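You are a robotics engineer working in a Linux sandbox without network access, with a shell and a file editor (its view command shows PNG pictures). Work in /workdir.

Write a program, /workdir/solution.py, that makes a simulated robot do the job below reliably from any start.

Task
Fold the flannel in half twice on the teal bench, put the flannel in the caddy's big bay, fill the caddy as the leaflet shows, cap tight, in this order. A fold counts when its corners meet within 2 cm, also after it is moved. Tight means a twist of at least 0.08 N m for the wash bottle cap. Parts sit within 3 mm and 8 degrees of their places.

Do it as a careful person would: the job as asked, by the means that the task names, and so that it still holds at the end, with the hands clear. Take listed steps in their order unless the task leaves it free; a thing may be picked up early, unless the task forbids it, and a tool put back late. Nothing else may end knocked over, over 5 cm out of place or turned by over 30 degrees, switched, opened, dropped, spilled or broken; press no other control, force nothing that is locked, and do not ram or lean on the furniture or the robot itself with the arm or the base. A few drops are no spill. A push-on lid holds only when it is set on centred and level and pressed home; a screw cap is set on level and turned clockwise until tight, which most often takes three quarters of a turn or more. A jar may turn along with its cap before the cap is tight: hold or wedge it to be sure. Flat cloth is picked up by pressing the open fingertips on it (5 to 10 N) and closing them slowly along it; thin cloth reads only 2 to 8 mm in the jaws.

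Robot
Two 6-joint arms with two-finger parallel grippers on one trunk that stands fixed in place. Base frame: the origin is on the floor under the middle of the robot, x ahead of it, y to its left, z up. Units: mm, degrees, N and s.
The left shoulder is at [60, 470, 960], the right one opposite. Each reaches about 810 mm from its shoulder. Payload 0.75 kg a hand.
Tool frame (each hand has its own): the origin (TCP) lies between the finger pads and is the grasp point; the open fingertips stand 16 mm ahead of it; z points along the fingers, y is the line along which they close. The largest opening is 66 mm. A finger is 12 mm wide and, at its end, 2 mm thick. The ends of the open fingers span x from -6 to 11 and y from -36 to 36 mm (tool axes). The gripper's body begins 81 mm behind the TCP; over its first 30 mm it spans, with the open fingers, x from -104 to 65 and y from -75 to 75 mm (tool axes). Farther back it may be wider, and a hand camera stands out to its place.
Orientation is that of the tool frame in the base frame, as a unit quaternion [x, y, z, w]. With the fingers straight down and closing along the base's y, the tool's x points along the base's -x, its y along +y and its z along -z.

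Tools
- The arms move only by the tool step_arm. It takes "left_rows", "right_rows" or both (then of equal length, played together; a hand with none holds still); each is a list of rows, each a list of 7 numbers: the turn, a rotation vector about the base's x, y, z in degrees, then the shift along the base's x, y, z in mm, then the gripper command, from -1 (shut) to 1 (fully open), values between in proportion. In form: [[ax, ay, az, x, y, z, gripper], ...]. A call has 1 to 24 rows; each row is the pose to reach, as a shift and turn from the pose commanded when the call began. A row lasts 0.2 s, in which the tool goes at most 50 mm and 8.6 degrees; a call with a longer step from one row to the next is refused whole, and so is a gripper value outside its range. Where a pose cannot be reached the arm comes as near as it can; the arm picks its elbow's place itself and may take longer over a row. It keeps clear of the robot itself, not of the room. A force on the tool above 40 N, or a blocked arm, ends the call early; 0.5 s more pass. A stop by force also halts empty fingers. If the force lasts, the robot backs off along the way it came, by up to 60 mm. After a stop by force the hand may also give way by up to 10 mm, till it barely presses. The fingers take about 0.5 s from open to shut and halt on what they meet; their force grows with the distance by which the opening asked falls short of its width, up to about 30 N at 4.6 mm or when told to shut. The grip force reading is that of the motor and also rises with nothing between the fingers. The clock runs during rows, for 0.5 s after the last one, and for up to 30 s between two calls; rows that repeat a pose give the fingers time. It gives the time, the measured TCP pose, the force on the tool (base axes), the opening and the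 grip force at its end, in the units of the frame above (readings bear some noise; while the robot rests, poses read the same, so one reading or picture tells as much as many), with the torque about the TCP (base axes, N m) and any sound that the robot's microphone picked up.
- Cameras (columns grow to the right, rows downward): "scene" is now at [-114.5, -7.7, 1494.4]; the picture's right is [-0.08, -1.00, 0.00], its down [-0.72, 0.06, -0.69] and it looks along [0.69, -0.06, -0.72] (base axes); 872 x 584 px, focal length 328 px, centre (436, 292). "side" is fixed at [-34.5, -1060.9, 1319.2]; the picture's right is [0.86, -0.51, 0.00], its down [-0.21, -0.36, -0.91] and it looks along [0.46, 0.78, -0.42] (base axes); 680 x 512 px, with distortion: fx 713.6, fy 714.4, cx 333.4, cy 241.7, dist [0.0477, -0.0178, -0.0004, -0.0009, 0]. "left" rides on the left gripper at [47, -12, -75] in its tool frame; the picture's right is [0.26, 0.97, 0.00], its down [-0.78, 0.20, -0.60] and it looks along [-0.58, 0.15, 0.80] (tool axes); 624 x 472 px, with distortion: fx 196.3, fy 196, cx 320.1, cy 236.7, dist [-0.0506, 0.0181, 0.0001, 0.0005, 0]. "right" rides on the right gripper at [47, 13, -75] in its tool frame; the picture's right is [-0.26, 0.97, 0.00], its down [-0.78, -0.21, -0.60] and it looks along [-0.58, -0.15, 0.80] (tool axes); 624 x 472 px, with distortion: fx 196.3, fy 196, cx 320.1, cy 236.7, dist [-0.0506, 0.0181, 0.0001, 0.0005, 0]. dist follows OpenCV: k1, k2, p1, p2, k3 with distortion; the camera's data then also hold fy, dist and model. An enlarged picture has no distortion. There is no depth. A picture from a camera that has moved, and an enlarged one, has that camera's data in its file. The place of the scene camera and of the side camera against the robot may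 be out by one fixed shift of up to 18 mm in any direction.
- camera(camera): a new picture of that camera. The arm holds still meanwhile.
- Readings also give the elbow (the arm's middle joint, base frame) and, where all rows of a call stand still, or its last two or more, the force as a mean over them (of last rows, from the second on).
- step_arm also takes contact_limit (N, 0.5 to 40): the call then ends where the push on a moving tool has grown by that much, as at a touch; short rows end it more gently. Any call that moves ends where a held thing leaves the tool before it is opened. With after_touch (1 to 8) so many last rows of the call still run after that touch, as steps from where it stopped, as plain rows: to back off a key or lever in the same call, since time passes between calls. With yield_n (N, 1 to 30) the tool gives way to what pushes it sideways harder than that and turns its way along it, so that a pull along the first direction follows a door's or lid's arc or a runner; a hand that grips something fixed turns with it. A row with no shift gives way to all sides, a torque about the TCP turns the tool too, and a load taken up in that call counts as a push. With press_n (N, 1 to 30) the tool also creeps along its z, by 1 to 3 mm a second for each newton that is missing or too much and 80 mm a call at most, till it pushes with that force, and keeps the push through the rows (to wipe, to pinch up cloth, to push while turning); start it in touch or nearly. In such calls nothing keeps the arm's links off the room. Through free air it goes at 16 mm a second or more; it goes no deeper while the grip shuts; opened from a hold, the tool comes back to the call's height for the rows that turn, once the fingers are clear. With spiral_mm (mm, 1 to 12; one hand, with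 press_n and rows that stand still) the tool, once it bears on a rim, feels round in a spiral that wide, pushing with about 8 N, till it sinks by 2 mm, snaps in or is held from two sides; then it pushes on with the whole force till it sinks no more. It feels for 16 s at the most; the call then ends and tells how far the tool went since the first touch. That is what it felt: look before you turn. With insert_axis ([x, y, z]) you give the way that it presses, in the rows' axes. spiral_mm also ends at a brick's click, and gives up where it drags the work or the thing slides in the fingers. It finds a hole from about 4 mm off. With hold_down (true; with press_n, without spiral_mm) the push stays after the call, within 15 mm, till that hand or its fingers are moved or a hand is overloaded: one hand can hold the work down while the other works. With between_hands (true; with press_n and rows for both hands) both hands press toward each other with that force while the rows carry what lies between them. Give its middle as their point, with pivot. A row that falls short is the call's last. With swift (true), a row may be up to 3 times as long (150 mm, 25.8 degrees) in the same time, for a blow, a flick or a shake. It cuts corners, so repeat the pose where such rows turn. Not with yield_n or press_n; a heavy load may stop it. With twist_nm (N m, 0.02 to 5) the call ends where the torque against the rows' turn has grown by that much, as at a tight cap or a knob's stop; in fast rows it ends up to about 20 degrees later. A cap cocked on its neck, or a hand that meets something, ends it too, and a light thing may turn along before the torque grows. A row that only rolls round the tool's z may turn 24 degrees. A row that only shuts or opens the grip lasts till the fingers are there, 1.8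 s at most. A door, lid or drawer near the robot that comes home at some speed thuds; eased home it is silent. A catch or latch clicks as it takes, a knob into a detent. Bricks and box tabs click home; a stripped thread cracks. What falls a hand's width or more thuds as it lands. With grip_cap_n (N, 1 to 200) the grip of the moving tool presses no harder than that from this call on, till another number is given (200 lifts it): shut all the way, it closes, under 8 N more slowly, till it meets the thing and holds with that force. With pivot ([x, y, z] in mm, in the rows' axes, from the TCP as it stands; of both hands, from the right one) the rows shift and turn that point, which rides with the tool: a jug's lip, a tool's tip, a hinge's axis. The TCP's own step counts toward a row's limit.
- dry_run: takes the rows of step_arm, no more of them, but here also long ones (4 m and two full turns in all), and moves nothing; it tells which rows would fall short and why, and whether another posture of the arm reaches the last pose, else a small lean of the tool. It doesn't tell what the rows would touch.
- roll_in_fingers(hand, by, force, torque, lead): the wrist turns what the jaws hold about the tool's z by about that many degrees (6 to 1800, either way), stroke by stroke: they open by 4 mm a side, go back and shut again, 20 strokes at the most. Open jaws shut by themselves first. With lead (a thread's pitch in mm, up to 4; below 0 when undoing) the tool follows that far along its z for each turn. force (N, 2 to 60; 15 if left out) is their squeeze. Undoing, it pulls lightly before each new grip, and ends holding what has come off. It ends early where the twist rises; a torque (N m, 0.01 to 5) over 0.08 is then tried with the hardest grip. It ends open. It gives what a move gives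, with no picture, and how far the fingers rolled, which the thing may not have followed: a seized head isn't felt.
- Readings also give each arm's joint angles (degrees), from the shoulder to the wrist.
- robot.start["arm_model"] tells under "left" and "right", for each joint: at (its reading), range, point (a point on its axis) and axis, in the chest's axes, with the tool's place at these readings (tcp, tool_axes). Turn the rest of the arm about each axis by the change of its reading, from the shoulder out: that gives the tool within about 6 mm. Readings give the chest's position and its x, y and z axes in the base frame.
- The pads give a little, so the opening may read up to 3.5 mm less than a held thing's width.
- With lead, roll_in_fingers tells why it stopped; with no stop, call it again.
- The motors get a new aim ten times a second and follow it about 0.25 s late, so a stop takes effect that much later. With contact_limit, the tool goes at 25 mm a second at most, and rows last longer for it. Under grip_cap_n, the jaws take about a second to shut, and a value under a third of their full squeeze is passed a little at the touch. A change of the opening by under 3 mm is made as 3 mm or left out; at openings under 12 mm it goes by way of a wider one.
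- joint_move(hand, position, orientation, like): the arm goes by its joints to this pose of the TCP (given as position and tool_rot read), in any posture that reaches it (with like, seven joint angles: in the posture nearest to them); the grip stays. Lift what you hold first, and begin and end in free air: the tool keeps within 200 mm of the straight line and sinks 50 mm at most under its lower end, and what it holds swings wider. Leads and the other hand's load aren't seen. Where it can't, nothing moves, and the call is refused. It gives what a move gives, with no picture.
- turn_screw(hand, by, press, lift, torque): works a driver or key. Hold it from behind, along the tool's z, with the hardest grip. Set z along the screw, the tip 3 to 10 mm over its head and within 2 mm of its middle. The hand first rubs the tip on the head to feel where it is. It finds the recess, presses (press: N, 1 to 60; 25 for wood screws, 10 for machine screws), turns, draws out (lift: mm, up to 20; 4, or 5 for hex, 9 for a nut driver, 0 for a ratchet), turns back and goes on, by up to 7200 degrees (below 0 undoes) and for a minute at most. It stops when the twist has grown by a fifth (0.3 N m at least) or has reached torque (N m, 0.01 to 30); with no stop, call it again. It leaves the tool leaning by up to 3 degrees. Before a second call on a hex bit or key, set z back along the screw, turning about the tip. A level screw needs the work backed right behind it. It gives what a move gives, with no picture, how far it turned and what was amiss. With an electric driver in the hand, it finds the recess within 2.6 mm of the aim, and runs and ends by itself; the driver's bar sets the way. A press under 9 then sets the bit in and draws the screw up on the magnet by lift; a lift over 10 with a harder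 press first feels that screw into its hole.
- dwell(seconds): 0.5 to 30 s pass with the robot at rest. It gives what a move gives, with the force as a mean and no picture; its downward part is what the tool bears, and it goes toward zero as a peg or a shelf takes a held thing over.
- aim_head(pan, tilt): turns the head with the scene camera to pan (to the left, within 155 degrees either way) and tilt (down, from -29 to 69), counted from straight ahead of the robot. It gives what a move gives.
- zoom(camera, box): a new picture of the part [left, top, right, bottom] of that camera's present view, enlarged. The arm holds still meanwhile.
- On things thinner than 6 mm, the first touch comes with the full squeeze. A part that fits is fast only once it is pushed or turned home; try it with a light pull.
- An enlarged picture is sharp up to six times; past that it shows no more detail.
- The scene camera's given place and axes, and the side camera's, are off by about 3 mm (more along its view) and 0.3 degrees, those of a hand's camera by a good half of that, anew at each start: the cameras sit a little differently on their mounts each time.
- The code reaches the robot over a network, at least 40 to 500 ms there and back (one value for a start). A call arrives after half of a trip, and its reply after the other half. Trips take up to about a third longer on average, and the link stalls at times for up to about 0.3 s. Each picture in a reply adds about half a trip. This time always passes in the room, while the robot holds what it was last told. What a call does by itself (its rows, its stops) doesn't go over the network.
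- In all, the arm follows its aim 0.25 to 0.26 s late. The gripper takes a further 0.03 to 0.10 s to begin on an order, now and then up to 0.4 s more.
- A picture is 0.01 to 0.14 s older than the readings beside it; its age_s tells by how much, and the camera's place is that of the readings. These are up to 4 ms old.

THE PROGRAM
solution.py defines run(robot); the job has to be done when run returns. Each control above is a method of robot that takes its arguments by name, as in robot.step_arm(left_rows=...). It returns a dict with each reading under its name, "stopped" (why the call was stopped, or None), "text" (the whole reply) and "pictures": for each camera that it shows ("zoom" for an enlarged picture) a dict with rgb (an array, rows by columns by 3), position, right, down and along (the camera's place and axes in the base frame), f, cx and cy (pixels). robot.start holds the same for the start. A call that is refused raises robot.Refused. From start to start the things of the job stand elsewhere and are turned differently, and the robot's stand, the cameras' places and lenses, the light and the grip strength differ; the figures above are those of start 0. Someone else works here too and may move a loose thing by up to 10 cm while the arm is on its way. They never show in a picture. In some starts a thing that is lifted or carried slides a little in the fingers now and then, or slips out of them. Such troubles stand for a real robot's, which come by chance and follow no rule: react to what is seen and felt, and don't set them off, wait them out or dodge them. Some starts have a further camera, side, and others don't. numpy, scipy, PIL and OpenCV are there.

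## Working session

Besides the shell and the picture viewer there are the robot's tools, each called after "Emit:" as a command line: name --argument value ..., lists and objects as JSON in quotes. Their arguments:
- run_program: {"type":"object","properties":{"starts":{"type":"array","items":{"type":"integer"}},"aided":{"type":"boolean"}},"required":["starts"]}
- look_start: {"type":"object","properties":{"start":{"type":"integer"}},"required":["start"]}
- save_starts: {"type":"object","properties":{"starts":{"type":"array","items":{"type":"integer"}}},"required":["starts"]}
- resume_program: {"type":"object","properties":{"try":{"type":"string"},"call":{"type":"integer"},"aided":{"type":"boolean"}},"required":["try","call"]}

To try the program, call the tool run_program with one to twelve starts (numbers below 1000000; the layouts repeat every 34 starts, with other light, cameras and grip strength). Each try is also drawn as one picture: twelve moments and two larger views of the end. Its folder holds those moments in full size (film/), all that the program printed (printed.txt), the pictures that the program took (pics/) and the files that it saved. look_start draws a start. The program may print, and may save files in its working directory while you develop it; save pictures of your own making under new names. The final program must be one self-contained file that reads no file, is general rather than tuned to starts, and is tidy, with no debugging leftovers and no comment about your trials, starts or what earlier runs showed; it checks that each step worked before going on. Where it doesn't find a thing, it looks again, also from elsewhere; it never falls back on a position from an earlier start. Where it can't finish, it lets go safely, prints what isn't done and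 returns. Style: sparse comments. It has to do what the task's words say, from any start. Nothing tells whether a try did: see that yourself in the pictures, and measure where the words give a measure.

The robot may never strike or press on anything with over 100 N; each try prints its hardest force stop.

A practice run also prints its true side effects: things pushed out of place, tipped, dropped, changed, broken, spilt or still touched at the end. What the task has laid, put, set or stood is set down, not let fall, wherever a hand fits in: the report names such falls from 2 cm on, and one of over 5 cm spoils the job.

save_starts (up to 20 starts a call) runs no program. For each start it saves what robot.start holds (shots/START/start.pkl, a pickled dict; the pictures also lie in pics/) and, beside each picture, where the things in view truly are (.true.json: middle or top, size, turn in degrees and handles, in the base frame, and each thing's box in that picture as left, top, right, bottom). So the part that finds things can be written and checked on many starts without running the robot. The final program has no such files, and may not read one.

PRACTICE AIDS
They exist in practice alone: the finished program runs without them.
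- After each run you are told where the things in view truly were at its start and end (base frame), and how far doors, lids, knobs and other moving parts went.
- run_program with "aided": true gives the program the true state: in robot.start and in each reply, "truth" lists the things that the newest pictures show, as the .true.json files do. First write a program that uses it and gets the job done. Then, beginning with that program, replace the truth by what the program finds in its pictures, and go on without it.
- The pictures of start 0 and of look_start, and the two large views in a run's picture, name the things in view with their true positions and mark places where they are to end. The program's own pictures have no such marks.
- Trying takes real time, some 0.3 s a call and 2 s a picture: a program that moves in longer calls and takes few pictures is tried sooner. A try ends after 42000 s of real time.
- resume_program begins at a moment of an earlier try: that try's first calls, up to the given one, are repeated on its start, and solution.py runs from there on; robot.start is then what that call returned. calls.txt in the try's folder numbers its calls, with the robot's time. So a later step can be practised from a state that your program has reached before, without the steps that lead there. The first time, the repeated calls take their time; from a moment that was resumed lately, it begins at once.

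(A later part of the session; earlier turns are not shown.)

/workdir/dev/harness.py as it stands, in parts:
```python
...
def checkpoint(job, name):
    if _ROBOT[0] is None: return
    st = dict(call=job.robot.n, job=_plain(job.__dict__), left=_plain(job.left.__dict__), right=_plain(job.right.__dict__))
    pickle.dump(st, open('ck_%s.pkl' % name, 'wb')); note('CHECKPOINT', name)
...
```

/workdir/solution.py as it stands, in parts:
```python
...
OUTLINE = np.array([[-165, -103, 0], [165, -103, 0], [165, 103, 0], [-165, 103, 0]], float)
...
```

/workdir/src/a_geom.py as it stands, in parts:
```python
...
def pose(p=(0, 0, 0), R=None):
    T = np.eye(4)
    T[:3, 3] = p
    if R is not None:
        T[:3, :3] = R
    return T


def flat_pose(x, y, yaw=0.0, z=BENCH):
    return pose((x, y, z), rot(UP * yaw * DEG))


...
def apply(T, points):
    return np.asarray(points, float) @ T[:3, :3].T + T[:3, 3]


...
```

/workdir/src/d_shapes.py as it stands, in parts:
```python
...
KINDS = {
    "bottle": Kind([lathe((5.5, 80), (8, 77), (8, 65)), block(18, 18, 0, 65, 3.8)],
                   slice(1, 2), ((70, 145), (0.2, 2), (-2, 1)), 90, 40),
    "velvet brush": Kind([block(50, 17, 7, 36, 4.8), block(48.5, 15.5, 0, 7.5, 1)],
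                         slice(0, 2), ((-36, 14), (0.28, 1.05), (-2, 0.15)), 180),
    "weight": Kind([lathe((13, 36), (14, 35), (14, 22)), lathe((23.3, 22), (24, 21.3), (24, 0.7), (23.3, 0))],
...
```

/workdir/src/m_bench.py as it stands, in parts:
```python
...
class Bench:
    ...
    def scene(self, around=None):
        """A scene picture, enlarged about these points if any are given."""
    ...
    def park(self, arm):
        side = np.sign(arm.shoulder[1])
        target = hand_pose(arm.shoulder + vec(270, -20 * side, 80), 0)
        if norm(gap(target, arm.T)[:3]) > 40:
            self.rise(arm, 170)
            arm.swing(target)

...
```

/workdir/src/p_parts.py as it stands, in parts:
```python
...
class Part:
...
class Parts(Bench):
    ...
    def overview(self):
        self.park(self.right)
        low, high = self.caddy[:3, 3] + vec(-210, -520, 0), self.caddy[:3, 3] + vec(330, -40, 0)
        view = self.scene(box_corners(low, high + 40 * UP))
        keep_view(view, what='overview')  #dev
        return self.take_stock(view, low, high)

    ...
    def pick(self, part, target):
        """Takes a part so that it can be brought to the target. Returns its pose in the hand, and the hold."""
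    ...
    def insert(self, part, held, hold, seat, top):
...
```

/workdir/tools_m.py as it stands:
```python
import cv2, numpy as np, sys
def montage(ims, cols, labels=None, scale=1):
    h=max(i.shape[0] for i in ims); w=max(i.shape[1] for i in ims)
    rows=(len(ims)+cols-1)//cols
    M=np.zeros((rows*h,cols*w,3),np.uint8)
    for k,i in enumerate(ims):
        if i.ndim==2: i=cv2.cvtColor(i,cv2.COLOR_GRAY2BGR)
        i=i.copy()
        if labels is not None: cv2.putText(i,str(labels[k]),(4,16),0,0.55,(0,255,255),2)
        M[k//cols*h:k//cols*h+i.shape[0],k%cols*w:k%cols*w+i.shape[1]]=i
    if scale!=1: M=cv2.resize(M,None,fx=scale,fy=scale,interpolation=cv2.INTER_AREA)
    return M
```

```bash
cd /workdir && cat src/e_room.py src/m_bench.py src/p_parts.py src/y_job.py
```

```text
# ---------------------------------------------------------------- keeping clear

def lattice(low, high, step):
    axes = [np.linspace(a, b, int((b - a) / step + 1.6)) for a, b in zip(low, high)]
    return np.stack(np.meshgrid(*axes), -1).reshape(-1, 3)


def hand_points(width):
    """Points over the fingers and over the side of the gripper's body that faces them, in the tool frame."""
    finger = np.concatenate([lattice((-2 - 0.35 * d, 0.085 * d, TIP - d), (9 + 0.27 * d, min(3 + 0.44 * d, 28), TIP - d), 8)
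                             for d in (0, 5, 10, 16, 23, 31, 40, 50, 60, 72)]) + vec(0, width / 2, 0)
    return np.concatenate([finger, finger * vec(1, -1, 1), lattice((-19, -76, -90), (19, 76, -73), 16),
                           lattice((19, -27, -90), (64, 27, -70), 14), lattice((-116, -22, -125), (-40, 22, -92), 19)])


class Solid:
    """An upright prism on a rounded rectangle."""

    def __init__(self, T, a, b, low, high, rounding=0.0):
        self.back, self.core, self.span, self.rounding = inv(T), vec(a, b) - rounding, (low, high), rounding

    def distance(self, points):
        p = apply(self.back, points)
        out = np.abs(p[..., :2]) - self.core
        side = np.linalg.norm(np.maximum(out, 0), axis=-1) + np.minimum(out.max(-1), 0) - self.rounding
        over = np.maximum(self.span[0] - p[..., 2], p[..., 2] - self.span[1])
        return np.where((side > 0) & (over > 0), np.hypot(side, over), np.maximum(side, over))


def clearance(poses, points, solids):
    """For each pose of these points, their least distance from the solids."""
    poses = np.asarray(poses)
    moved = np.einsum("nij,pj->npi", poses[:, :3, :3], points) + poses[:, None, :3, 3]
    reach = np.linalg.norm(points, axis=1).max() + 30
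    least = np.full(len(poses), 30.0)
    for solid in solids:
        near = solid.distance(poses[:, :3, 3]) < reach
        if near.any():
            least[near] = np.minimum(least[near], solid.distance(moved[near]).min(1))
    return least


def caddy_solids(caddy):
    solids = [Solid(caddy @ pose((low + high) / 2 * vec(1, 1, 0)), *(high - low)[:2] / 2, -20, high[2])
              for low, high in SOLIDS]
    return solids + [Solid(caddy @ pose(at * vec(1, 1, 0)), radius, radius, 0, top, radius)
                     for at, radius, top in ((SHORT_PEG, 3.5, 31), (TALL_PEG, 3.5, 43), (SOCKET, 11.5, 28))]


def part_solids(kind, T):
    solids = []
    for piece in kind.pieces:
        a, b = piece[:, :2].max(0)
        solids.append(Solid(T, a, b, piece[:, 2].min(), piece[:, 2].max(), a if abs(piece[:, :2]).sum(1).max() < 1.5 * a
                            and abs(a - b) < 1 else 2))
    return solids
# ---------------------------------------------------------------- getting to know the bench

class Bench:
    """The two arms and the scene camera, brought into one frame by way of the caddy."""

    def __init__(self, robot):
        self.robot = robot
        self.left, self.right = Arm(robot, "left"), Arm(robot, "right")
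        self.scene_fix = np.eye(4)
        self.caddy = None

    def scene(self, around=None):
        """A scene picture, enlarged about these points if any are given."""
        if around is None:
            view = self.wide = View(self.robot.camera(camera="scene")["pictures"]["scene"])
        else:
            self.wide.T = self.scene_fix @ self.wide.told
            view = View(self.robot.zoom(camera="scene", box=self.wide.box_about(around))["pictures"]["zoom"])
        view.T = self.scene_fix @ view.told
        return view

    def rise(self, arm, height):
        if arm.aim[2, 3] < BENCH + height - 10:
            arm.go(arm.raised(arm.aim, height))

    def park(self, arm):
        side = np.sign(arm.shoulder[1])
        target = hand_pose(arm.shoulder + vec(270, -20 * side, 80), 0)
        if norm(gap(target, arm.T)[:3]) > 40:
            self.rise(arm, 170)
            arm.swing(target)

    def survey(self):
        for arm in (self.left, self.right):
            arm.sync()
            self.park(arm)
        for pan, tilt in ((-4, 49), (-4, 58), (-25, 49), (20, 49)):
            self.robot.aim_head(pan=pan, tilt=tilt)
            score, rough = spot_caddy(self.scene())
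            if score < 0.4:
                continue
            view = self.scene(apply(rough, OUTLINE * 1.12))
            fit = fit_caddy(view, rough, np.diag(vec(12, 12, 11, 0.35 * DEG, 0.35 * DEG, 2 * DEG) ** 2))
            note('survey', score, fit.share, fit.count, fit.T[:3, 3], rotvec_of(fit.T[:3, :3]) / DEG)  #dev
            if fit.share > 0.55:
                self.caddy = flat_pose(*fit.T[:2, 3], heading(fit.T[:3, 0]))
                self.scene_fix = self.caddy @ inv(fit.T)
                return
        raise Trouble("the caddy was not found")

    def sight(self, arm, view):
        """Corrects an arm's model, and the view, by the caddy in its picture."""
        M = lever(self.caddy[:3, 3] - view.eye)
        fit = fit_caddy(view, self.caddy, M @ arm.camera_cov() @ M.T)
        camera = self.caddy @ inv(fit.T) @ view.T
        note('sight', arm.side, fit.share, fit.count, gap(camera, view.T) / vec(1, 1, 1, DEG, DEG, DEG))  #dev
        if fit.share < 0.55 or fit.count < 120:
            return False
        M = lever(view.eye - self.caddy[:3, 3])
        arm.learn(camera, M @ np.linalg.inv(fit.info + 1e-6 * np.eye(6)) @ M.T)
        view.T = camera
        return True

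    def calibrate(self, arm):
        middle = apply(self.caddy, (-30, 0, 0))
        way, far = arm.bearing(middle), norm((middle - arm.shoulder)[:2])
        good = 0
        for swing, back, height, turn, lean in ((0, 140, 190, 0, 0), (16, 170, 140, 25, 0), (-16, 60, 140, -25, 20),
                                                (0, 230, 130, 0, 25), (8, 40, 150, 45, -8), (-8, 120, 220, -10, 0)):
            p = arm.shoulder + toward(way + swing) * min(far - back, 540 + 2 * lean)
            p[2] = BENCH + height
            facing = heading(middle - p)
            arm.swing(hand_pose(p, way + np.clip(wrap(facing - way) + turn, -70, 70), lean, way + swing))
            view = arm.look()
            arm.find_fingers(view)
            good += self.sight(arm, view)
            if good == 5:
                break
        if good < 3:
            raise Trouble(f"the {arm.side} hand could not make out the caddy")
# ---------------------------------------------------------------- the parts

PAD = vec(3.5, 0, 11)
# The ways to hold each kind: height of the pads, width, whether it is round there, squeeze, and a cost.
HOLDS = {
    "weight": [(29, 28, True, 30, 0)],
    "adapter": [(9.5, 38, True, 20, 0)],
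    "stylus brush": [(27.5, 24.6, True, 15, 0)],
    "velvet brush": [(22, 34, False, 20, 0)],
    "bottle": [(48, 36, False, 15, 0), (72, 16, True, 20, 35)],
    "cap": [(9.5, 27, True, 15, 0)],
}
# The leaflet's steps: part, its place and turn in the caddy, and the height of what it has to pass over.
SEATS = [("weight", SHORT_PEG, 0, 30.5), ("adapter", TALL_PEG, 0, 42.5), ("adapter", TALL_PEG + 18 * UP, 0, 42.5),
         ("stylus brush", SOCKET, 0, 28), ("velvet brush", LONG_FRAME, 90, RIM), ("bottle", SQUARE_FRAME, 0, 28)]


class Part:
    def __init__(self, name):
        self.name, self.T, self.seat = name, None, None

    @property
    def kind(self):
        return KINDS[self.name]


class Parts(Bench):
    """Finds the loose parts and moves them with the right hand."""

    def __init__(self, robot):
        super().__init__(robot)
        self.parts = [Part(name) for name in KINDS for _ in range(2 if name == "adapter" else 1)]

    def known(self, but=None):
        for part in self.parts:
            if part.seat is not None:
                part.T = self.caddy @ part.seat
        return [part for part in self.parts if part.T is not None and part is not but]

    def solids(self, but=None):
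        x, y = self.caddy[:2, 3]
        room = [Solid(flat_pose(self.right.error[6] - 115, 0), 300, 700, -100, 95),
                Solid(flat_pose(x + 345, y + 150), 100, 280, 0, 60), Solid(flat_pose(x + 380, y + 150), 100, 280, 0, 400)]
        return room + caddy_solids(self.caddy) + [s for part in self.known(but) for s in part_solids(part.kind, part.T)]

    # Finding

    def take_stock(self, view, low, high, radius=None):
        """Brings the places of the loose parts up to date from a view of the bench within these bounds."""
        view = copy.copy(view)
        view.hide(apply(self.caddy, box_corners((-165, -103, 0), (165, 103, RIM))), 1)
        for part in self.known():
            if part.seat is not None:
                view.hide(apply(part.T, part.kind.points), 2)
        seen = []
        for name, kind in KINDS.items():
            loose = [part for part in self.parts if part.name == name and part.seat is None]
            for score, T in spot_parts(view, kind, low, high) if loose else []:
                if score < 0.45 or not loose or not view.sees(view.project(apply(T, kind.skin.mean(0))), 0):
                    continue
                fit = fit_part(view, kind, T, np.diag(vec(3, 3, 1, 0.3 * DEG, 0.3 * DEG, 5 * DEG * bool(kind.turn) + 1e-4) ** 2))
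                note('  stock', name, score, fit.share, fit.count, fit.T[:3, 3])  #dev
                if fit.share < 0.4:
                    continue
                part = min(loose, key=lambda part: 130 if part.T is None else norm(part.T[:2, 3] - fit.T[:2, 3]))
                loose.remove(part)
                part.T = flat_pose(*fit.T[:2, 3], heading(fit.T[:3, 0]))
                view.hide(apply(fit.T, kind.points), 2)
                seen.append(part)
        return seen

    def overview(self):
        self.park(self.right)
        low, high = self.caddy[:3, 3] + vec(-210, -520, 0), self.caddy[:3, 3] + vec(330, -40, 0)
        view = self.scene(box_corners(low, high + 40 * UP))
        keep_view(view, what='overview')  #dev
        return self.take_stock(view, low, high)

    def closely(self, part, view, doubt=4.0):
        """The pose of a part that stands about where it is thought to, as this view from the hand shows it."""
        for other in self.known(part):
            if norm(other.T[:3, 3] - view.eye) < norm(part.T[:3, 3] - view.eye) + other.kind.height - part.kind.height:
                view.hide(apply(other.T, other.kind.points))
        kind = part.kind
        sigma = vec(doubt, doubt, 2, 0.4 * DEG, 0.4 * DEG, doubt * DEG * bool(kind.turn) + 1e-4)
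        score, T = seek(view, kind, likeness(view, kind, part.T[:3, 3]), part.T, np.diag(sigma))
        fit = fit_part(view, kind, T, np.diag(sigma ** 2), part.T)
        note('  closely', part.name, score, fit.share, fit.count, gap(fit.T, part.T) / vec(1, 1, 1, DEG, DEG, DEG))  #dev
        keep_view(view, what='closely', name=part.name, T=fit.T, guess=part.T)  #dev
        return flat_pose(*fit.T[:2, 3], heading(fit.T[:3, 0]), fit.T[2, 3]) if score > 0.4 and fit.share > 0.5 else None

    def in_hand(self, part, view, held, doubt=1.0):
        """The pose of the held part in the tool frame, or None if it is not seen there."""
        kind, guess = part.kind, view.tool @ held
        axes = np.kron(np.eye(2), view.tool[:3, :3])
        root = lever(guess[:3, 3] - apply(view.tool, PAD)) @ axes @ np.diag(
            vec(1.5, 0.6, 1.5, 2 * DEG, 3 * DEG, 2 * DEG) * doubt)
        score, T = seek(view, kind, likeness(view, kind, guess[:3, 3]), guess, root)
        fit = fit_part(view, kind, T, root @ root.T * 4, guess)
        note('  in hand', part.name, score, fit.share, fit.count, gap(inv(view.tool) @ fit.T, held) / vec(1, 1, 1, DEG, DEG, DEG))  #dev
        keep_view(view, what='held', name=part.name, T=fit.T, guess=guess)  #dev
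        return inv(view.tool) @ fit.T if fit.share > 0.5 and fit.count > 40 else None

    def caddy_in(self, view, held=None):
        """The caddy's pose as this view from the hand shows it."""
        for part in self.known():
            view.hide(apply(part.T, part.kind.points), 4)
        view.hide(apply(self.caddy, box_corners((-22, -93, 10), (155, 93, 24))))
        sigma = vec(2, 2, 2, 0.3 * DEG, 0.3 * DEG, 0.5 * DEG)
        fit = fit_caddy(view, self.caddy, np.diag(sigma ** 2))
        note('  caddy', fit.share, fit.count, gap(fit.T, self.caddy) / vec(1, 1, 1, DEG, DEG, DEG))  #dev
        if fit.share < 0.55 or fit.count < 60:
            return None
        self.caddy = flat_pose(*fit.T[:2, 3], heading(fit.T[:3, 0]))
        return fit.T

    # Planning

    def awkwardness(self, T):
        """A cost of this pose for the right arm; infinite if it is out of its range."""
        arm = self.right
        roll = abs(wrap(heading(np.cross(T[:3, 1], UP)) - arm.bearing(T[:3, 3])))
        if arm.stretch(T) > -3 or roll > 125:
            return np.inf
        return roll / 15 + max(0, arm.stretch(T) + 25) / 4

    def grasps(self, part):
        """Ways to take a part, cheapest first: cost, tool pose in the part's frame, hold."""
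        ways = []
        for hold in HOLDS[part.name]:
            height, width, is_round, _, cost = hold
            for facing in range(0, 360, 15 if is_round else part.kind.turn):
                for lean in (0, 8, 16, 23, 30, 36, 42, -8, -16):
                    for side in (0,) if is_round else (0, -10, 10, -20, 20):
                        G = hand_pose((0, 0, height + abs(lean) / 20), facing, lean) @ pose(R=rot((side * DEG, 0, 0))) @ pose(-PAD)
                        ways.append((cost + abs(lean) / 2 + 2.5 * abs(side) + self.awkwardness(part.T @ G), G, hold))
        ways = [way for way in ways if way[0] < np.inf]
        solids = self.solids(part)
        for hold in HOLDS[part.name]:
            chosen = [k for k, way in enumerate(ways) if way[2] is hold]
            if chosen:
                poses = [part.T @ ways[k][1] @ pose((0, 0, -back)) for k in chosen for back in (0, 25)]
                room = clearance(poses, hand_points(min(hold[1] + 18, OPEN)), solids).reshape(-1, 2).min(1)
                for k, free in zip(chosen, room):
                    ways[k] = (ways[k][0] + crowding(free), *ways[k][1:])
        return sorted((way for way in ways if way[0] < np.inf), key=lambda way: way[0])

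    def placings(self, part, held, width, target):
        """The cheapest way to have the held part at this pose, or at one that looks the same: cost and pose."""
        turns = [target @ flat_pose(0, 0, yaw, 0) for yaw in range(0, 360, part.kind.turn or 15)]
        poses = [T @ inv(held) for T in turns]
        costs = [self.awkwardness(T) + self.awkwardness(shifted(T, 40 * UP)) for T in poses]
        room = clearance(poses, hand_points(width + 10), self.solids(part))
        return min(((cost / 2 + crowding(free), T) for cost, free, T in zip(costs, room, turns)), key=lambda way: way[0])

    def travel(self, T, load=None, but=None, **options):
        """Takes the right hand up, over everything and down to T. load: points of what it holds, in its frame."""
        arm = self.right
        points = hand_points(arm.width) if load is None else np.r_[hand_points(arm.width), load]
        solids = self.solids(but) + [Solid(flat_pose(0, 0), 2000, 2000, -100, 20 if load is not None else 85)]
        for height in range(0, 260, 10):
            ends = [arm.raised(end, height) for end in (arm.aim, T)]
            way = arm.arc(*ends, 25)
            if clearance(way, points, solids).min() >= 14:
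                break
        return arm.go(ends[0], *arm.arc(*ends)[1:], T, **options)

    # Handling

    def pick(self, part, target):
        """Takes a part so that it can be brought to the target. Returns its pose in the hand, and the hold."""
        arm = self.right
        for _ in range(5):
            ways = self.grasps(part)
            if not ways:
                raise Trouble(f"there is no way to take the {part.name}")
            cost, G, hold = min(((cost + min(self.placings(part, inv(G), hold[1], target)[0], 100), G, hold)
                                 for cost, G, hold in ways[:25]), key=lambda way: way[0])
            note('pick', part.name, cost, 'tilt', 180 - tilt_of(G), 'facing', heading(np.cross((part.T @ G)[:3, 1], UP)), hold)  #dev
            opening = min(hold[1] + 18, OPEN)
            above = part.kind.height - hold[0] + 14
            self.travel(part.T @ G @ pose((0, 0, -above - 30)), width=opening)
            planned = part.T
            part.T = self.closely(part, arm.look(apply(part.T, part.kind.box * 1.0) + box_corners([-25] * 3, [25] * 3)), 6)
            if part.T is None:
                self.overview()
                continue
            if norm(gap(part.T, planned)[:2]) > 15:
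                continue
            arm.go(part.T @ G @ pose((0, 0, -above)), speed=80, trim=True)
            part.T = self.closely(part, arm.look(apply(part.T, part.kind.box) + box_corners([-20] * 3, [20] * 3)), 2)
            if part.T is None:
                self.overview()
                continue
            arm.go(part.T @ G, speed=50, trim=True)
            arm.settle(part.T @ G, PAD, within=1.0, depth=1.5, turn=2.0, tries=4)
            held = inv(arm.T) @ part.T
            arm.set_width(hold[1] + 5)
            arm.set_width(0, grip_cap_n=hold[3])
            note('  gripped', arm.width, float(arm.value('grasp_force')), gap(held, inv(G))[:3])  #dev
            if abs(arm.width - hold[1] + 1) < 5:
                return shifted(held, vec(0, -apply(held, UP * hold[0])[1], 0)), hold
            arm.set_width(opening)
        raise Trouble(f"the {part.name} could not be picked up")

    def insert(self, part, held, hold, seat, top):
        arm = self.right
        load = apply(held, part.kind.points[::7])
        cost, target = self.placings(part, held, hold[1], self.caddy @ seat)
        seat = inv(self.caddy) @ target
        over = top - seat[2, 3]
        part.T = None
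        arm.go(arm.raised(arm.aim, arm.aim[2, 3] - BENCH + 15), speed=50)
        self.travel(shifted(target, UP * (over + 14)) @ inv(held), load, speed=130)
        for attempt in range(5):
            for _ in range(2 if attempt == 0 else 1):
                view = arm.look(np.r_[apply(arm.T @ held, part.kind.box), apply(target, ring(75, 0))])
                held = self.in_hand(part, view, held)
                view.hide(apply(view.tool @ held, part.kind.points), 5)
                target = self.caddy_in(view) @ seat
                point = held[:3, 3]
                ready = shifted(target, UP * (over + 3)) @ inv(held)
                arm.go(ready, speed=40, trim=True)
                arm.settle(ready, point, within=0.8, depth=1.5, turn=1.0)
            arm.go(shifted(target, UP * max(over - 7, -1)) @ inv(held), speed=25)
            miss = apply(arm.T, point) - target[:3, 3]
            note('  entered', miss, over, arm.value('wrist_force'))  #dev
            if miss[2] < over - 3.5:
                break
            arm.go(shifted(target, UP * (over + 6)) @ inv(held), speed=40)
        arm.go(shifted(target, -2 * UP) @ inv(held), speed=35)
        note('  down', apply(arm.T, point) - target[:3, 3], arm.value('wrist_force'))  #dev
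        arm.set_width(hold[1] + 9)
        part.seat = seat
        arm.go(arm.aim @ pose((0, 0, -(part.kind.height - hold[0] + 25))), speed=60)


def crowding(free):
    return np.inf if free < 2.5 else max(0, 12 - free) ** 2 / 3
class Job(Parts):
    pass
```

```bash
cd /workdir && cat build.py dev/harness.py show.py dev/lib.py
```

```text
#!/usr/bin/env python3
"""build.py final | build.py exp/x.py [checkpoint.pkl]"""
import sys, glob, re, base64, zlib, pickle
parts = [open(f).read().rstrip('\n') for f in sorted(glob.glob('/workdir/src/[a-y]_*.py'))]
if sys.argv[1] == 'final':
    text = '\n\n\n'.join(parts + [open('/workdir/src/z_main.py').read()])
    text = '\n'.join(l for l in text.split('\n') if not l.rstrip().endswith('#dev'))
else:
    state = ''
    if len(sys.argv) > 2:
        raw = open(sys.argv[2], 'rb').read(); state = base64.b64encode(zlib.compress(raw)).decode()
        print('resume at call', pickle.loads(raw)['call'])
    text = '\n\n\n'.join(parts + [open('/workdir/dev/harness.py').read(), 'STATE = %r' % state, open(sys.argv[1]).read()])
compile(text, 'solution.py', 'exec')
open('/workdir/solution.py', 'w').write(text); print(len(text.split('\n')), 'lines')
# ---- dev harness (never in the final file)
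import pickle, time, base64, zlib, traceback
np.set_printoptions(linewidth=200, suppress=True, precision=2)
_NOTES = []
class Logged:
    def __init__(s, robot, first=0):
        s._r = robot; s.n = first; s.start = robot.start; s.Refused = robot.Refused; s.log = [(first, 'start', {}, s._slim(robot.start))]
        s.truth = {}; s._truth(robot.start); s.clock = robot.start.get('clock', 0)
    def _truth(s, r):
        t = r.get('truth')
        if t: s.last_truth = t
    def _slim(s, r):
        r = dict(r); r['pictures'] = {k: {a: b for a, b in p.items() if a != 'rgb'} for k, p in (r.get('pictures') or {}).items()}
        return r
    def __getattr__(s, name):
        f = getattr(s._r, name)
        def call(**kw):
            r = f(**kw); s.n += 1; s.log.append((s.n, name, kw, s._slim(r))); s._truth(r); s.clock = r.get('clock', s.clock)
            if r.get('stopped'): note('STOP', r['stopped'])
            if 'ound' in r.get('text', '') and r.get('sound'): note('SOUND', r.get('sound'))
            return r
        return call
_ROBOT = [None]
def note(*a):
    r = _ROBOT[0]
    line = ('[%d %.0fs] ' % (r.n, r.clock) if r else '') + ' '.join(('%.2f' % x) if isinstance(x, float) else str(x) for x in a)
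    _NOTES.append(line)
    if r is None: print(line)
    else:
        with open('notes.txt', 'a') as f: f.write(line + '\n')
KEPT = ('Part',)
def _plain(o):
    if isinstance(o, View): return ('__view__', {k: v for k, v in o.__dict__.items() if k not in ('rgb', 'hidden')})
    if type(o).__name__ in KEPT: return ('__obj__', type(o).__name__, _plain(o.__dict__))
    if isinstance(o, dict): return {k: _plain(v) for k, v in o.items() if k not in ('robot', 'pictures')}
    if type(o) in (list, tuple): return type(o)(_plain(v) for v in o)
    if type(o).__name__ == 'Arm': return ('__arm__', o.side)
    return o
def checkpoint(job, name):
    if _ROBOT[0] is None: return
    st = dict(call=job.robot.n, job=_plain(job.__dict__), left=_plain(job.left.__dict__), right=_plain(job.right.__dict__))
    pickle.dump(st, open('ck_%s.pkl' % name, 'wb')); note('CHECKPOINT', name)
def restore(robot, st):
    job = Job.__new__(Job); arms = {side: Arm.__new__(Arm) for side in ('left', 'right')}
    def back(o):
        if type(o) is tuple and len(o) > 1 and isinstance(o[0], str):
            if o[0] == '__arm__': return arms[o[1]]
            if o[0] == '__view__':
                v = View.__new__(View); v.__dict__.update(o[1]); v.hidden = np.zeros(v.size[::-1].astype(int), bool); return v
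            if o[0] == '__obj__':
                c = globals()[o[1]]; v = c.__new__(c); v.__dict__.update(back(o[2])); return v
        if isinstance(o, dict): return {k: back(v) for k, v in o.items()}
        if type(o) in (list, tuple): return type(o)(back(v) for v in o)
        return o
    for side, a in arms.items(): a.__dict__.update(back(st[side])); a.robot = robot
    job.__dict__.update(back(st['job'])); job.robot = robot
    return job
def keep(name, **things):
    pickle.dump(_plain(things), open('%s.pkl' % name, 'wb'))
def keep_view(view, **more):
    if _ROBOT[0] is None: return
    d = dict(view.__dict__); d['hidden'] = zlib.compress(np.packbits(d['hidden']).tobytes()); d['jpg'] = cv2.imencode('.png', d.pop('rgb'))[1]
    pickle.dump(dict(view=('__view__', d), truth=getattr(_ROBOT[0], 'last_truth', None), **_plain(more)), open('view_%03d.pkl' % _ROBOT[0].n, 'wb'))
def true_thing(robot, name):
    return [t for t in robot.last_truth if t['name'] == name]
def run(robot):
    st = pickle.loads(zlib.decompress(base64.b64decode(STATE))) if STATE else None
    robot = Logged(robot, st['call'] if st else 0); _ROBOT[0] = robot; t0 = time.time()
    try:
        experiment(restore(robot, st) if st else Job(robot))
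    except Exception:
        note(traceback.format_exc()); print(traceback.format_exc()[-150:])
    note('END wall', time.time() - t0, 'cpu', time.process_time())
    pickle.dump(robot.log, open('log.pkl', 'wb'))
#!/usr/bin/env python3
"""show.py RUN [cols width first last] : notes + montage of all pictures of a run (wide scene zooms are cropped)"""
import sys,glob,cv2,os,re
from tools_m import montage
a=sys.argv[1].split('_'); d=sorted(glob.glob(f'/workdir/runs/{int(a[0]):03d}_*'+('start'+a[1] if len(a)>1 else '')))[0]
if os.environ.get('Q')!='1': print(re.sub(r'(?m)^\[(\d+) \d+s\] ',r'\1 ',open(d+'/notes.txt').read()))
cols=int(sys.argv[2]) if len(sys.argv)>2 else 4; w=int(sys.argv[3]) if len(sys.argv)>3 else 360
fs=sorted(glob.glob(d+'/pics/*.png'),key=lambda f:int(os.path.basename(f).split('_')[0])); fs=[f for f in fs if not os.path.basename(f).startswith('000')]
if len(sys.argv)>4: fs=[fs[i] for i in eval('list(range(len(fs)))[%s]'%sys.argv[4])] if ':' in sys.argv[4] else [fs[int(i)] for i in sys.argv[4].split(',')]
def rd(f):
    a=cv2.imread(f); c=os.environ.get('CROP')
    if c and a.shape[1]>800: c=[int(x) for x in c.split(',')]; a=a[c[1]:c[3],c[0]:c[2]]
    return a
ims=[cv2.resize(rd(f),(w,int(w*.72)),interpolation=cv2.INTER_AREA) for f in fs]
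if ims: cv2.imwrite('/workdir/tmp/a.png',montage(ims,cols,[os.path.basename(f)[:-4] for f in fs],1.0))
print(len(fs),'pictures')
import sys,glob,os,json,pickle,time
sys.path.insert(0,'/workdir')
from tools_m import montage
for _f in sorted(glob.glob('/workdir/src/[a-y]_*.py')): exec(compile(open(_f).read(),_f,'exec'))
np.set_printoptions(linewidth=200,suppress=True,precision=2)
def load_pic(path):
    d=json.load(open(path[:-4]+'.json')); d['rgb']=np.ascontiguousarray(cv2.imread(path)[...,::-1]); return d
def shot(k): return pickle.load(open(f'/workdir/shots/{k}/start.pkl','rb'))
def truth(k):
    T={}
    for f in glob.glob(f'/workdir/shots/{k}/pics/*.true.json'):
        for th in json.load(open(f))['things']: T[(th['name'],tuple(th.get('centre',th.get('top'))))]=th
    return list(T.values())
def save(im,name='a'): cv2.imwrite(f'/workdir/tmp/{name}.png',im)
def bgr(a): return np.ascontiguousarray(np.clip(a,0,255).astype(np.uint8)[...,::-1])
def dots(view,px,K=2,box=None,im=None,col=(255,255,255)):
    box=np.array(box if box is not None else [0,0,*view.size]).astype(int)
    if im is None: im=cv2.resize(bgr(view.rgb[box[1]:box[3],box[0]:box[2]]),None,fx=K,fy=K,interpolation=cv2.INTER_CUBIC)
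    for u in px: cv2.circle(im,tuple(int(a) for a in (u-box[:2]+.5)*K),1,col,-1)
    return im
def note(*a): print(*a)
def load_log(run):
    d=glob.glob(f'/workdir/runs/{run:03d}_*')[0]
    return d,pickle.load(open(d+'/log.pkl','rb'))
def keep_view(*a,**k): pass
class Fake:
    pass
def run_dir(run,start=None): return sorted(glob.glob(f'/workdir/runs/{run:03d}_*'+('start%d'%start if start is not None else '')))[0]
def kept_views(run,start=None):
    """[(view, extras)] for keep_view() calls of a run"""
    d=run_dir(run,start); pics={}
    for f in glob.glob(d+'/pics/*.png'):
        j=json.load(open(f[:-4]+'.json')); pics[f]=j
    out=[]
    for f in sorted(glob.glob(d+'/view_*.pkl')):
        k=pickle.load(open(f,'rb')); v=View.__new__(View); v.__dict__.update(k.pop('view')[1])
        if 'jpg' in v.__dict__:
            import zlib
            v.rgb=cv2.imdecode(v.__dict__.pop('jpg'),1); v.hidden=np.unpackbits(np.frombuffer(zlib.decompress(v.hidden),np.uint8))[:v.rgb[...,0].size].reshape(v.rgb.shape[:2])>0
        if 'rgb' not in v.__dict__:
            g=min(pics,key=lambda g:norm(np.array(pics[g]['position'])-v.told[:3,3])+abs(pics[g]['f']-v.f[0])+abs(pics[g]['cx']-.5-v.c[0]))
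            v.rgb=np.ascontiguousarray(cv2.imread(g)[...,::-1])
        if 'hidden' not in v.__dict__: v.hidden=np.zeros(v.rgb.shape[:2],bool)
        k['file']=f; out.append((v,k))
    return out
```

```bash
cd /workdir && cat exp/p3.py; echo ------; cat exp/cal.py; echo -----; cat exp/common.py; cat dev/p9.py; cat runs/029_start9/notes.txt | head -50
```

```text
def experiment(job):
    R = job.right; eye = job.scene().eye
    p = vec(420, -60, 960); d = unit(p - eye); z = unit(vec(.3, 1, -.4)); z = unit(z - d * (z @ d))
    for x in (np.cross(d, z), -d):
        T = pose(p, np.column_stack([x, np.cross(z, x), z]))
        R.go(T); keep_view(job.scene(apply(R.T, box_corners((-120, -90, -230), (90, 90, 25)))), tool=R.T)
        job.robot.camera(camera='side')
    job.park(R)
    R.go(hand_pose(vec(330, -470, 900), 0)); R.go(hand_pose(vec(330, -470, 900), 120, 0)); keep_view(R.look())
    R.go(hand_pose(vec(330, -250, 900), 150, 0)); keep_view(R.look())
------
def experiment(job):
    job.survey()
    for arm in (job.right, job.left):
        job.calibrate(arm); job.park(arm)
    checkpoint(job, 'cal')
    c = job.caddy[:3, 3]
    keep_view(job.scene(c + box_corners((-215, -480, 0), (300, -80, 40))), caddy=job.caddy, what='parts')
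    keep_view(job.scene(c + box_corners((-215, 100, 0), (260, 560, 0))), caddy=job.caddy, what='cloth')
-----
WIDE = np.array([[200, -230, 740], [680, 500, 740], [200, 500, 740], [680, -230, 740]], float)
def cloth_truth(job, zoom=True):
    v = job.scene(WIDE)
    f = true_thing(job.robot, 'flannel')[0]; c = true_thing(job.robot, 'record care caddy')
    if c: job.off = np.r_[job.caddy[:2, 3] - c[0]['centre'][:2], 0]
    note('cloth', np.round(np.array(f['own_corners']) + job.off - UP * BENCH).astype(int).tolist(), 'top', f['top_z'] - BENCH, 'open', f['lies_open'])
    job.outline = np.array(f['corners']) + job.off
    return np.array(f['own_corners']) + job.off
PAD = vec(4.1, 0, 14.15)
def tip_pose(arm, p, facing, lean=None, h=0, least=0):
    def make(l): return hand_pose(vec(p[0], p[1], BENCH + h + 4.5 * np.sin(l * DEG)), facing, l) @ pose(-PAD)
    return make(next(l for l in range(least, 80) if arm.stretch(make(l)) < -8) if lean is None else lean)
def low(T): return apply(T, PAD)[2] - 4.5 * abs(T[2, 0]) - BENCH
def press(arms, force=7):
    """arms at a few mm above the bench."""
    f0 = {a: a.value('wrist_force') for a in arms}
    need = {a: force * norm((a.aim[:3, 3] - a.shoulder)[:2]) ** 2 / 336000 for a in arms}
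    go({a: [shifted(a.aim, -UP * (low(a.aim) + need[a]))] for a in arms}, speed=30)
    for k in range(3):
        lack = {a: need[a] - (a.T[2, 3] - a.aim[2, 3]) for a in arms}
        note('press', [(a.side, '%.1f %.1f %.1f f %.1f' % (low(a.T), need[a], lack[a], (a.value('wrist_force') - f0[a])[2])) for a in arms])
        if max(lack[a] / max(need[a], 2) for a in arms) < .3: break
        go({a: [shifted(a.aim, -UP * max(lack[a], 0))] for a in arms}, speed=30)
def shut(arms, rows=6):
    set_widths(arms, 0, rows)
    note('shut', [(a.side, a.width, float(a.value('grasp_force'))) for a in arms])
def tips(arm): return apply(arm.T, PAD) - UP * BENCH
def both(job, pl, pr, yaw=0):
    least = 25 if norm((pl - pr)[:2]) < 220 else 0
    return {job.left: tip_pose(job.left, pl, yaw - 90, h=pl[2], least=least), job.right: tip_pose(job.right, pr, yaw + 90, h=pr[2], least=least)}
def tour(job, stops, **kw):
    P = [both(job, *s) for s in stops]
    r = go({a: [p[a] for p in P] for a in (job.left, job.right)}, **kw)
    note('tour', r, job.left.width, job.right.width, tips(job.left), tips(job.right)); return r
def at(p, h): return vec(p[0], p[1], h)
CLOSE = [200, 110, 440, 291]
def dipped(T, u, dip, W):
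    p = apply(T, PAD); R = rot(np.cross(u, UP) * dip * DEG) @ T[:3, :3]
    return pose(p - R @ PAD + UP * W / 2 * np.sin(dip * DEG), R)
def dip_of(arm, u):
    y = arm.T[:3, 1]; return float(np.degrees(np.arcsin(y[2] * np.sign(y @ u))))
exec(open('/workdir/dev/lib.py').read())
N={'bottle':'record wash bottle','velvet brush':'velvet record brush','weight':'record weight','stylus brush':'stylus brush','stand':'brush stand','adapter':'spindle adapter','cap':'wash bottle cap'}
ims=[]
for k in (9,5,14,24,1,7):
    v,x=kept_views(28,k)[0]; r=Fake(); r.start=shot(k); job=Job(r); job.caddy=x['caddy']; c=job.caddy[:3,3]; t0=time.time()
    lines=[]; note=lambda *a: lines.append('%s %.2f %.2f'%(a[1][:3],a[2],a[3]))
    job.take_stock(v,c+vec(-210,-520,0),c+vec(330,-40,0)); print(k,round(time.time()-t0,1),' | '.join(lines))
    TT=truth(k); off=c[:2]-[t for t in TT if t['name']=='record care caddy'][0]['centre'][:2]
    print('   err',[ (p.name[:3],None if p.T is None else round(min([norm(p.T[:2,3]-off-t['centre'][:2]) for t in TT if t['name']==N[p.name]]+[99]),1)) for p in job.parts])
    ims.append(cv2.resize(bgr(v.rgb),(654,438)))
    t0=time.time(); out=[]
    for name,at,yaw,top in SEATS:
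        part=next(p for p in job.parts if p.name==name and p.seat is None); seat=pose(at)@flat_pose(0,0,yaw,0); ways=job.grasps(part)
        cost,G,hold,pc=min(((cost+min(pc,100),G,hold,pc) for cost,G,hold in ways[:25] for pc in [job.placings(part,inv(G),hold[1],job.caddy@seat)[0]]),key=lambda w:w[0])
        T=job.placings(part,inv(G),hold[1],job.caddy@seat)[1]@G
        out.append('%s c%.0f/%.0f t%.0f f%.0f>%.0f'%(name[:3],cost,pc,180-tilt_of(G),heading(np.cross((part.T@G)[:3,1],UP)),heading(np.cross(T[:3,1],UP)))); part.seat=seat
    print('   ',round(time.time()-t0,1),' | '.join(out))
save(montage(ims,3,['']*6,1.0))
[44 81s] END wall 23.14 cpu 0.69
```

View /workdir/start0/pics/000_scene.png

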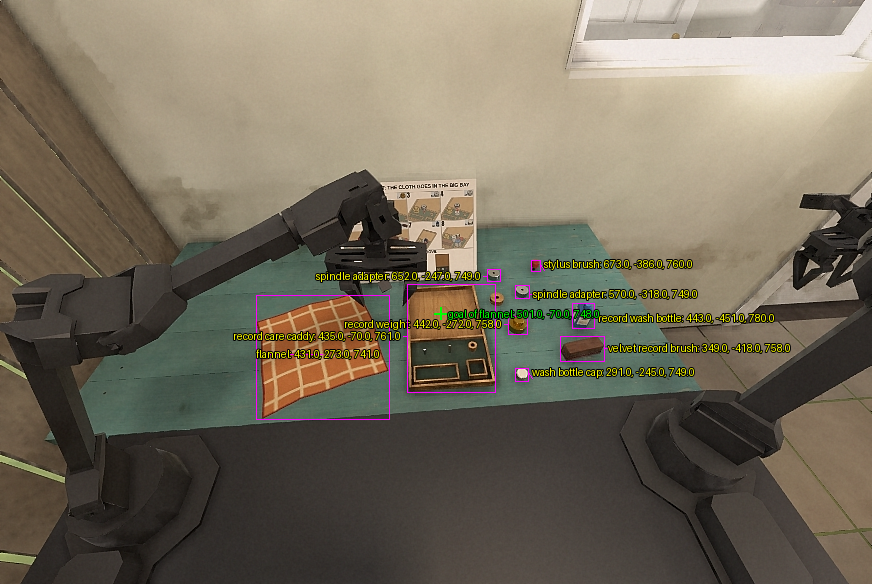

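```bash
cd /workdir && cat > exp/q1.py <<'EOF'
def experiment(job):
    if not hasattr(job, 'parts'):
        job.parts = [Part(n) for n in KINDS for _ in range(2 if n == 'adapter' else 1)]
        job.scene(); job.overview()
    done = sum(p.seat is not None for p in job.parts)
    for k, (name, at, yaw, top) in list(enumerate(SEATS))[done:]:
        part = next(p for p in job.parts if p.name == name and p.seat is None and p.T is not None)
        seat = pose(at) @ flat_pose(0, 0, yaw, 0)
        held, hold = job.pick(part, job.caddy @ seat)
        job.insert(part, held, hold, seat, top)
        checkpoint(job, 'part%d' % k)
    job.park(job.right)
    job.scene(apply(job.caddy, OUTLINE))
EOF
./build.py exp/q1.py runs/028_start9/ck_cal.pkl
```

```text
resume at call 31
1380 lines
```

Emit:
resume_program --try "028_start9" --call 31 --aided true

```text
start 9: the program ran to its end; ended at 85 s after 20 calls; force stops 0; side effects: care weight is still touched; picture: runs/030_start9/film.png
truly, at the start (base frame, mm): flannel middle [475.0, 216.0, 741.0], its own corners [[327.0, 381.0, 741.0], [310.0, 80.0, 741.0], [613.0, 57.0, 741.0], [630.0, 358.0, 743.0]], 100% lying open; teal bench top [570.0, 30.0, 740.0], turned -90.0 degrees; caddy's big bay top [501.0, -120.0, 748.0], turned -90.0 degrees; velvet record brush middle [295.0, -314.0, 758.0], turned -89.0 degrees; record wash bottle middle [475.0, -273.0, 780.0], turned -32.0 degrees; record weight middle [428.0, -413.0, 758.0], turned -83.0 degrees; spindle adapter middle [529.0, -392.0, 749.0], turned 111.0 degrees; spindle adapter middle [599.0, -304.0, 749.0], turned 91.0 degrees; stylus brush middle [384.0, -315.0, 760.0], turned -133.0 degrees; wash bottle cap middle [245.0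, -268.0, 749.0], turned -85.0 degrees; brush stand middle [545.0, -285.0, 749.0], turned 180.0 degrees; record care caddy middle [435.0, -120.0, 761.0], turned -90.0 degrees
truly, at the end (base frame, mm): flannel middle [475.0, 216.0, 741.0], its own corners [[327.0, 381.0, 741.0], [310.0, 80.0, 741.0], [613.0, 57.0, 741.0], [630.0, 358.0, 743.0]], 100% lying open; teal bench top [570.0, 30.0, 740.0], turned -90.0 degrees; caddy's big bay top [501.0, -120.0, 748.0], turned -90.0 degrees; velvet record brush middle [295.0, -314.0, 758.0], turned -89.0 degrees; record wash bottle middle [475.0, -273.0, 780.0], turned -32.0 degrees; record weight middle [367.0, -59.0, 792.0], turned -39.0 degrees; spindle adapter middle [529.0, -392.0, 749.0], turned 111.0 degrees; spindle adapter middle [599.0, -304.0, 749.0], turned 91.0 degrees; stylus brush middle [384.0, -315.0, 760.0], turned -133.0 degrees; wash bottle cap middle [245.0, -268.0, 749.0], turned -85.0 degrees; record care caddy middle [435.0, -120.0, 761.0], turned -90.0 degrees; brush stand middle [545.0, -285.0, 749.0], turned 180.0 degrees; leaflet middle [764.0, -35.0, 873.0], turned -91.0 degrees
~~~~~^~~~~~
ValueError: matmul: Input operand 1 does not have enough dimensions (has 0, gufunc core with signature (n?,k),(k,m?)->(n?,m?) requires 1)
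```

```bash
cd /workdir && ./show.py 30 3 480
```

```text
33   stock bottle 0.73 0.84 128 [ 472.52 -279.85  739.92]
33   stock velvet brush 0.95 0.81 226 [ 291.53 -319.27  740.69]
33   stock weight 0.73 0.66 95 [ 425.52 -419.56  739.82]
33   stock stylus brush 0.98 1.00 68 [ 381.2  -320.78  739.88]
33   stock stand 0.91 1.00 73 [ 542.56 -292.04  739.85]
33   stock adapter 0.95 0.78 78 [ 595.77 -309.62  740.03]
33   stock adapter 0.92 0.90 104 [ 526.18 -397.55  740.01]
33   stock cap 0.83 0.94 67 [ 243.57 -275.02  739.97]
33 pick weight 0.95 tilt 0.00 facing 15.00 (29, 28, True, 30, 0)
35   closely weight 0.80 0.79 229 [ 1.3  -1.02 -3.99 -0.01  0.09 -0.  ]
37   closely weight 0.75 0.69 207 [ 0.17 -0.04 -0.18 -0.19  0.24 -0.  ]
38    settle [0.39 0.23 0.38] [-0.42  0.12  0.51]
40   gripped 27.20 23.00 [-0.33 -0.07 -0.37]
44   in hand weight 0.88 0.79 140 [-0.49 -0.02 -3.4  -0.21 -1.25 -0.21]
44   caddy 0.79 172 [ 0.2  -0.3  -0.22 -0.12 -0.13 -0.04]
45    settle [2.04 3.5  2.19] [ 0.56 -0.3  -0.05]
46    settle [-0.03  1.08  0.59] [ 0.51 -0.19 -0.12]
47    settle [-0.06  0.92  0.99] [ 0.56 -0.28  0.04]
48    settle [-2.05 -1.61 -0.9 ] [0.24 0.06 0.05]
49    settle [-1.45 -1.93  0.22] [0.07 0.1  0.13]
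50    settle [ 0.02 -0.4   1.04] [ 0.09 -0.16  0.12]
51   in hand weight 0.88 0.43 80 [-1.1  -0.68  1.25  0.43 -1.77 -0.95]
51 Traceback (most recent call last):
  File "solution.py", line 1356, in run
    experiment(restore(robot, st) if st else Job(robot))
    ~~~~~~~~~~^^^^^^^^^^^^^^^^^^^^^^^^^^^^^^^^^^^^^^^^^^
  File "solution.py", line 1376, in experiment
    job.insert(part, held, hold, seat, top)
    ~~~~~~~~~~^^^^^^^^^^^^^^^^^^^^^^^^^^^^^
  File "solution.py", line 1260, in insert
    view.hide(apply(view.tool @ held, part.kind.points), 5)
                    ~~~~~~~~~~^~~~~~
ValueError: matmul: Input operand 1 does not have enough dimensions (has 0, gufunc core with signature (n?,k),(k,m?)->(n?,m?) requires 1)

51 END wall 32.26 cpu 3.83

6 pictures
```

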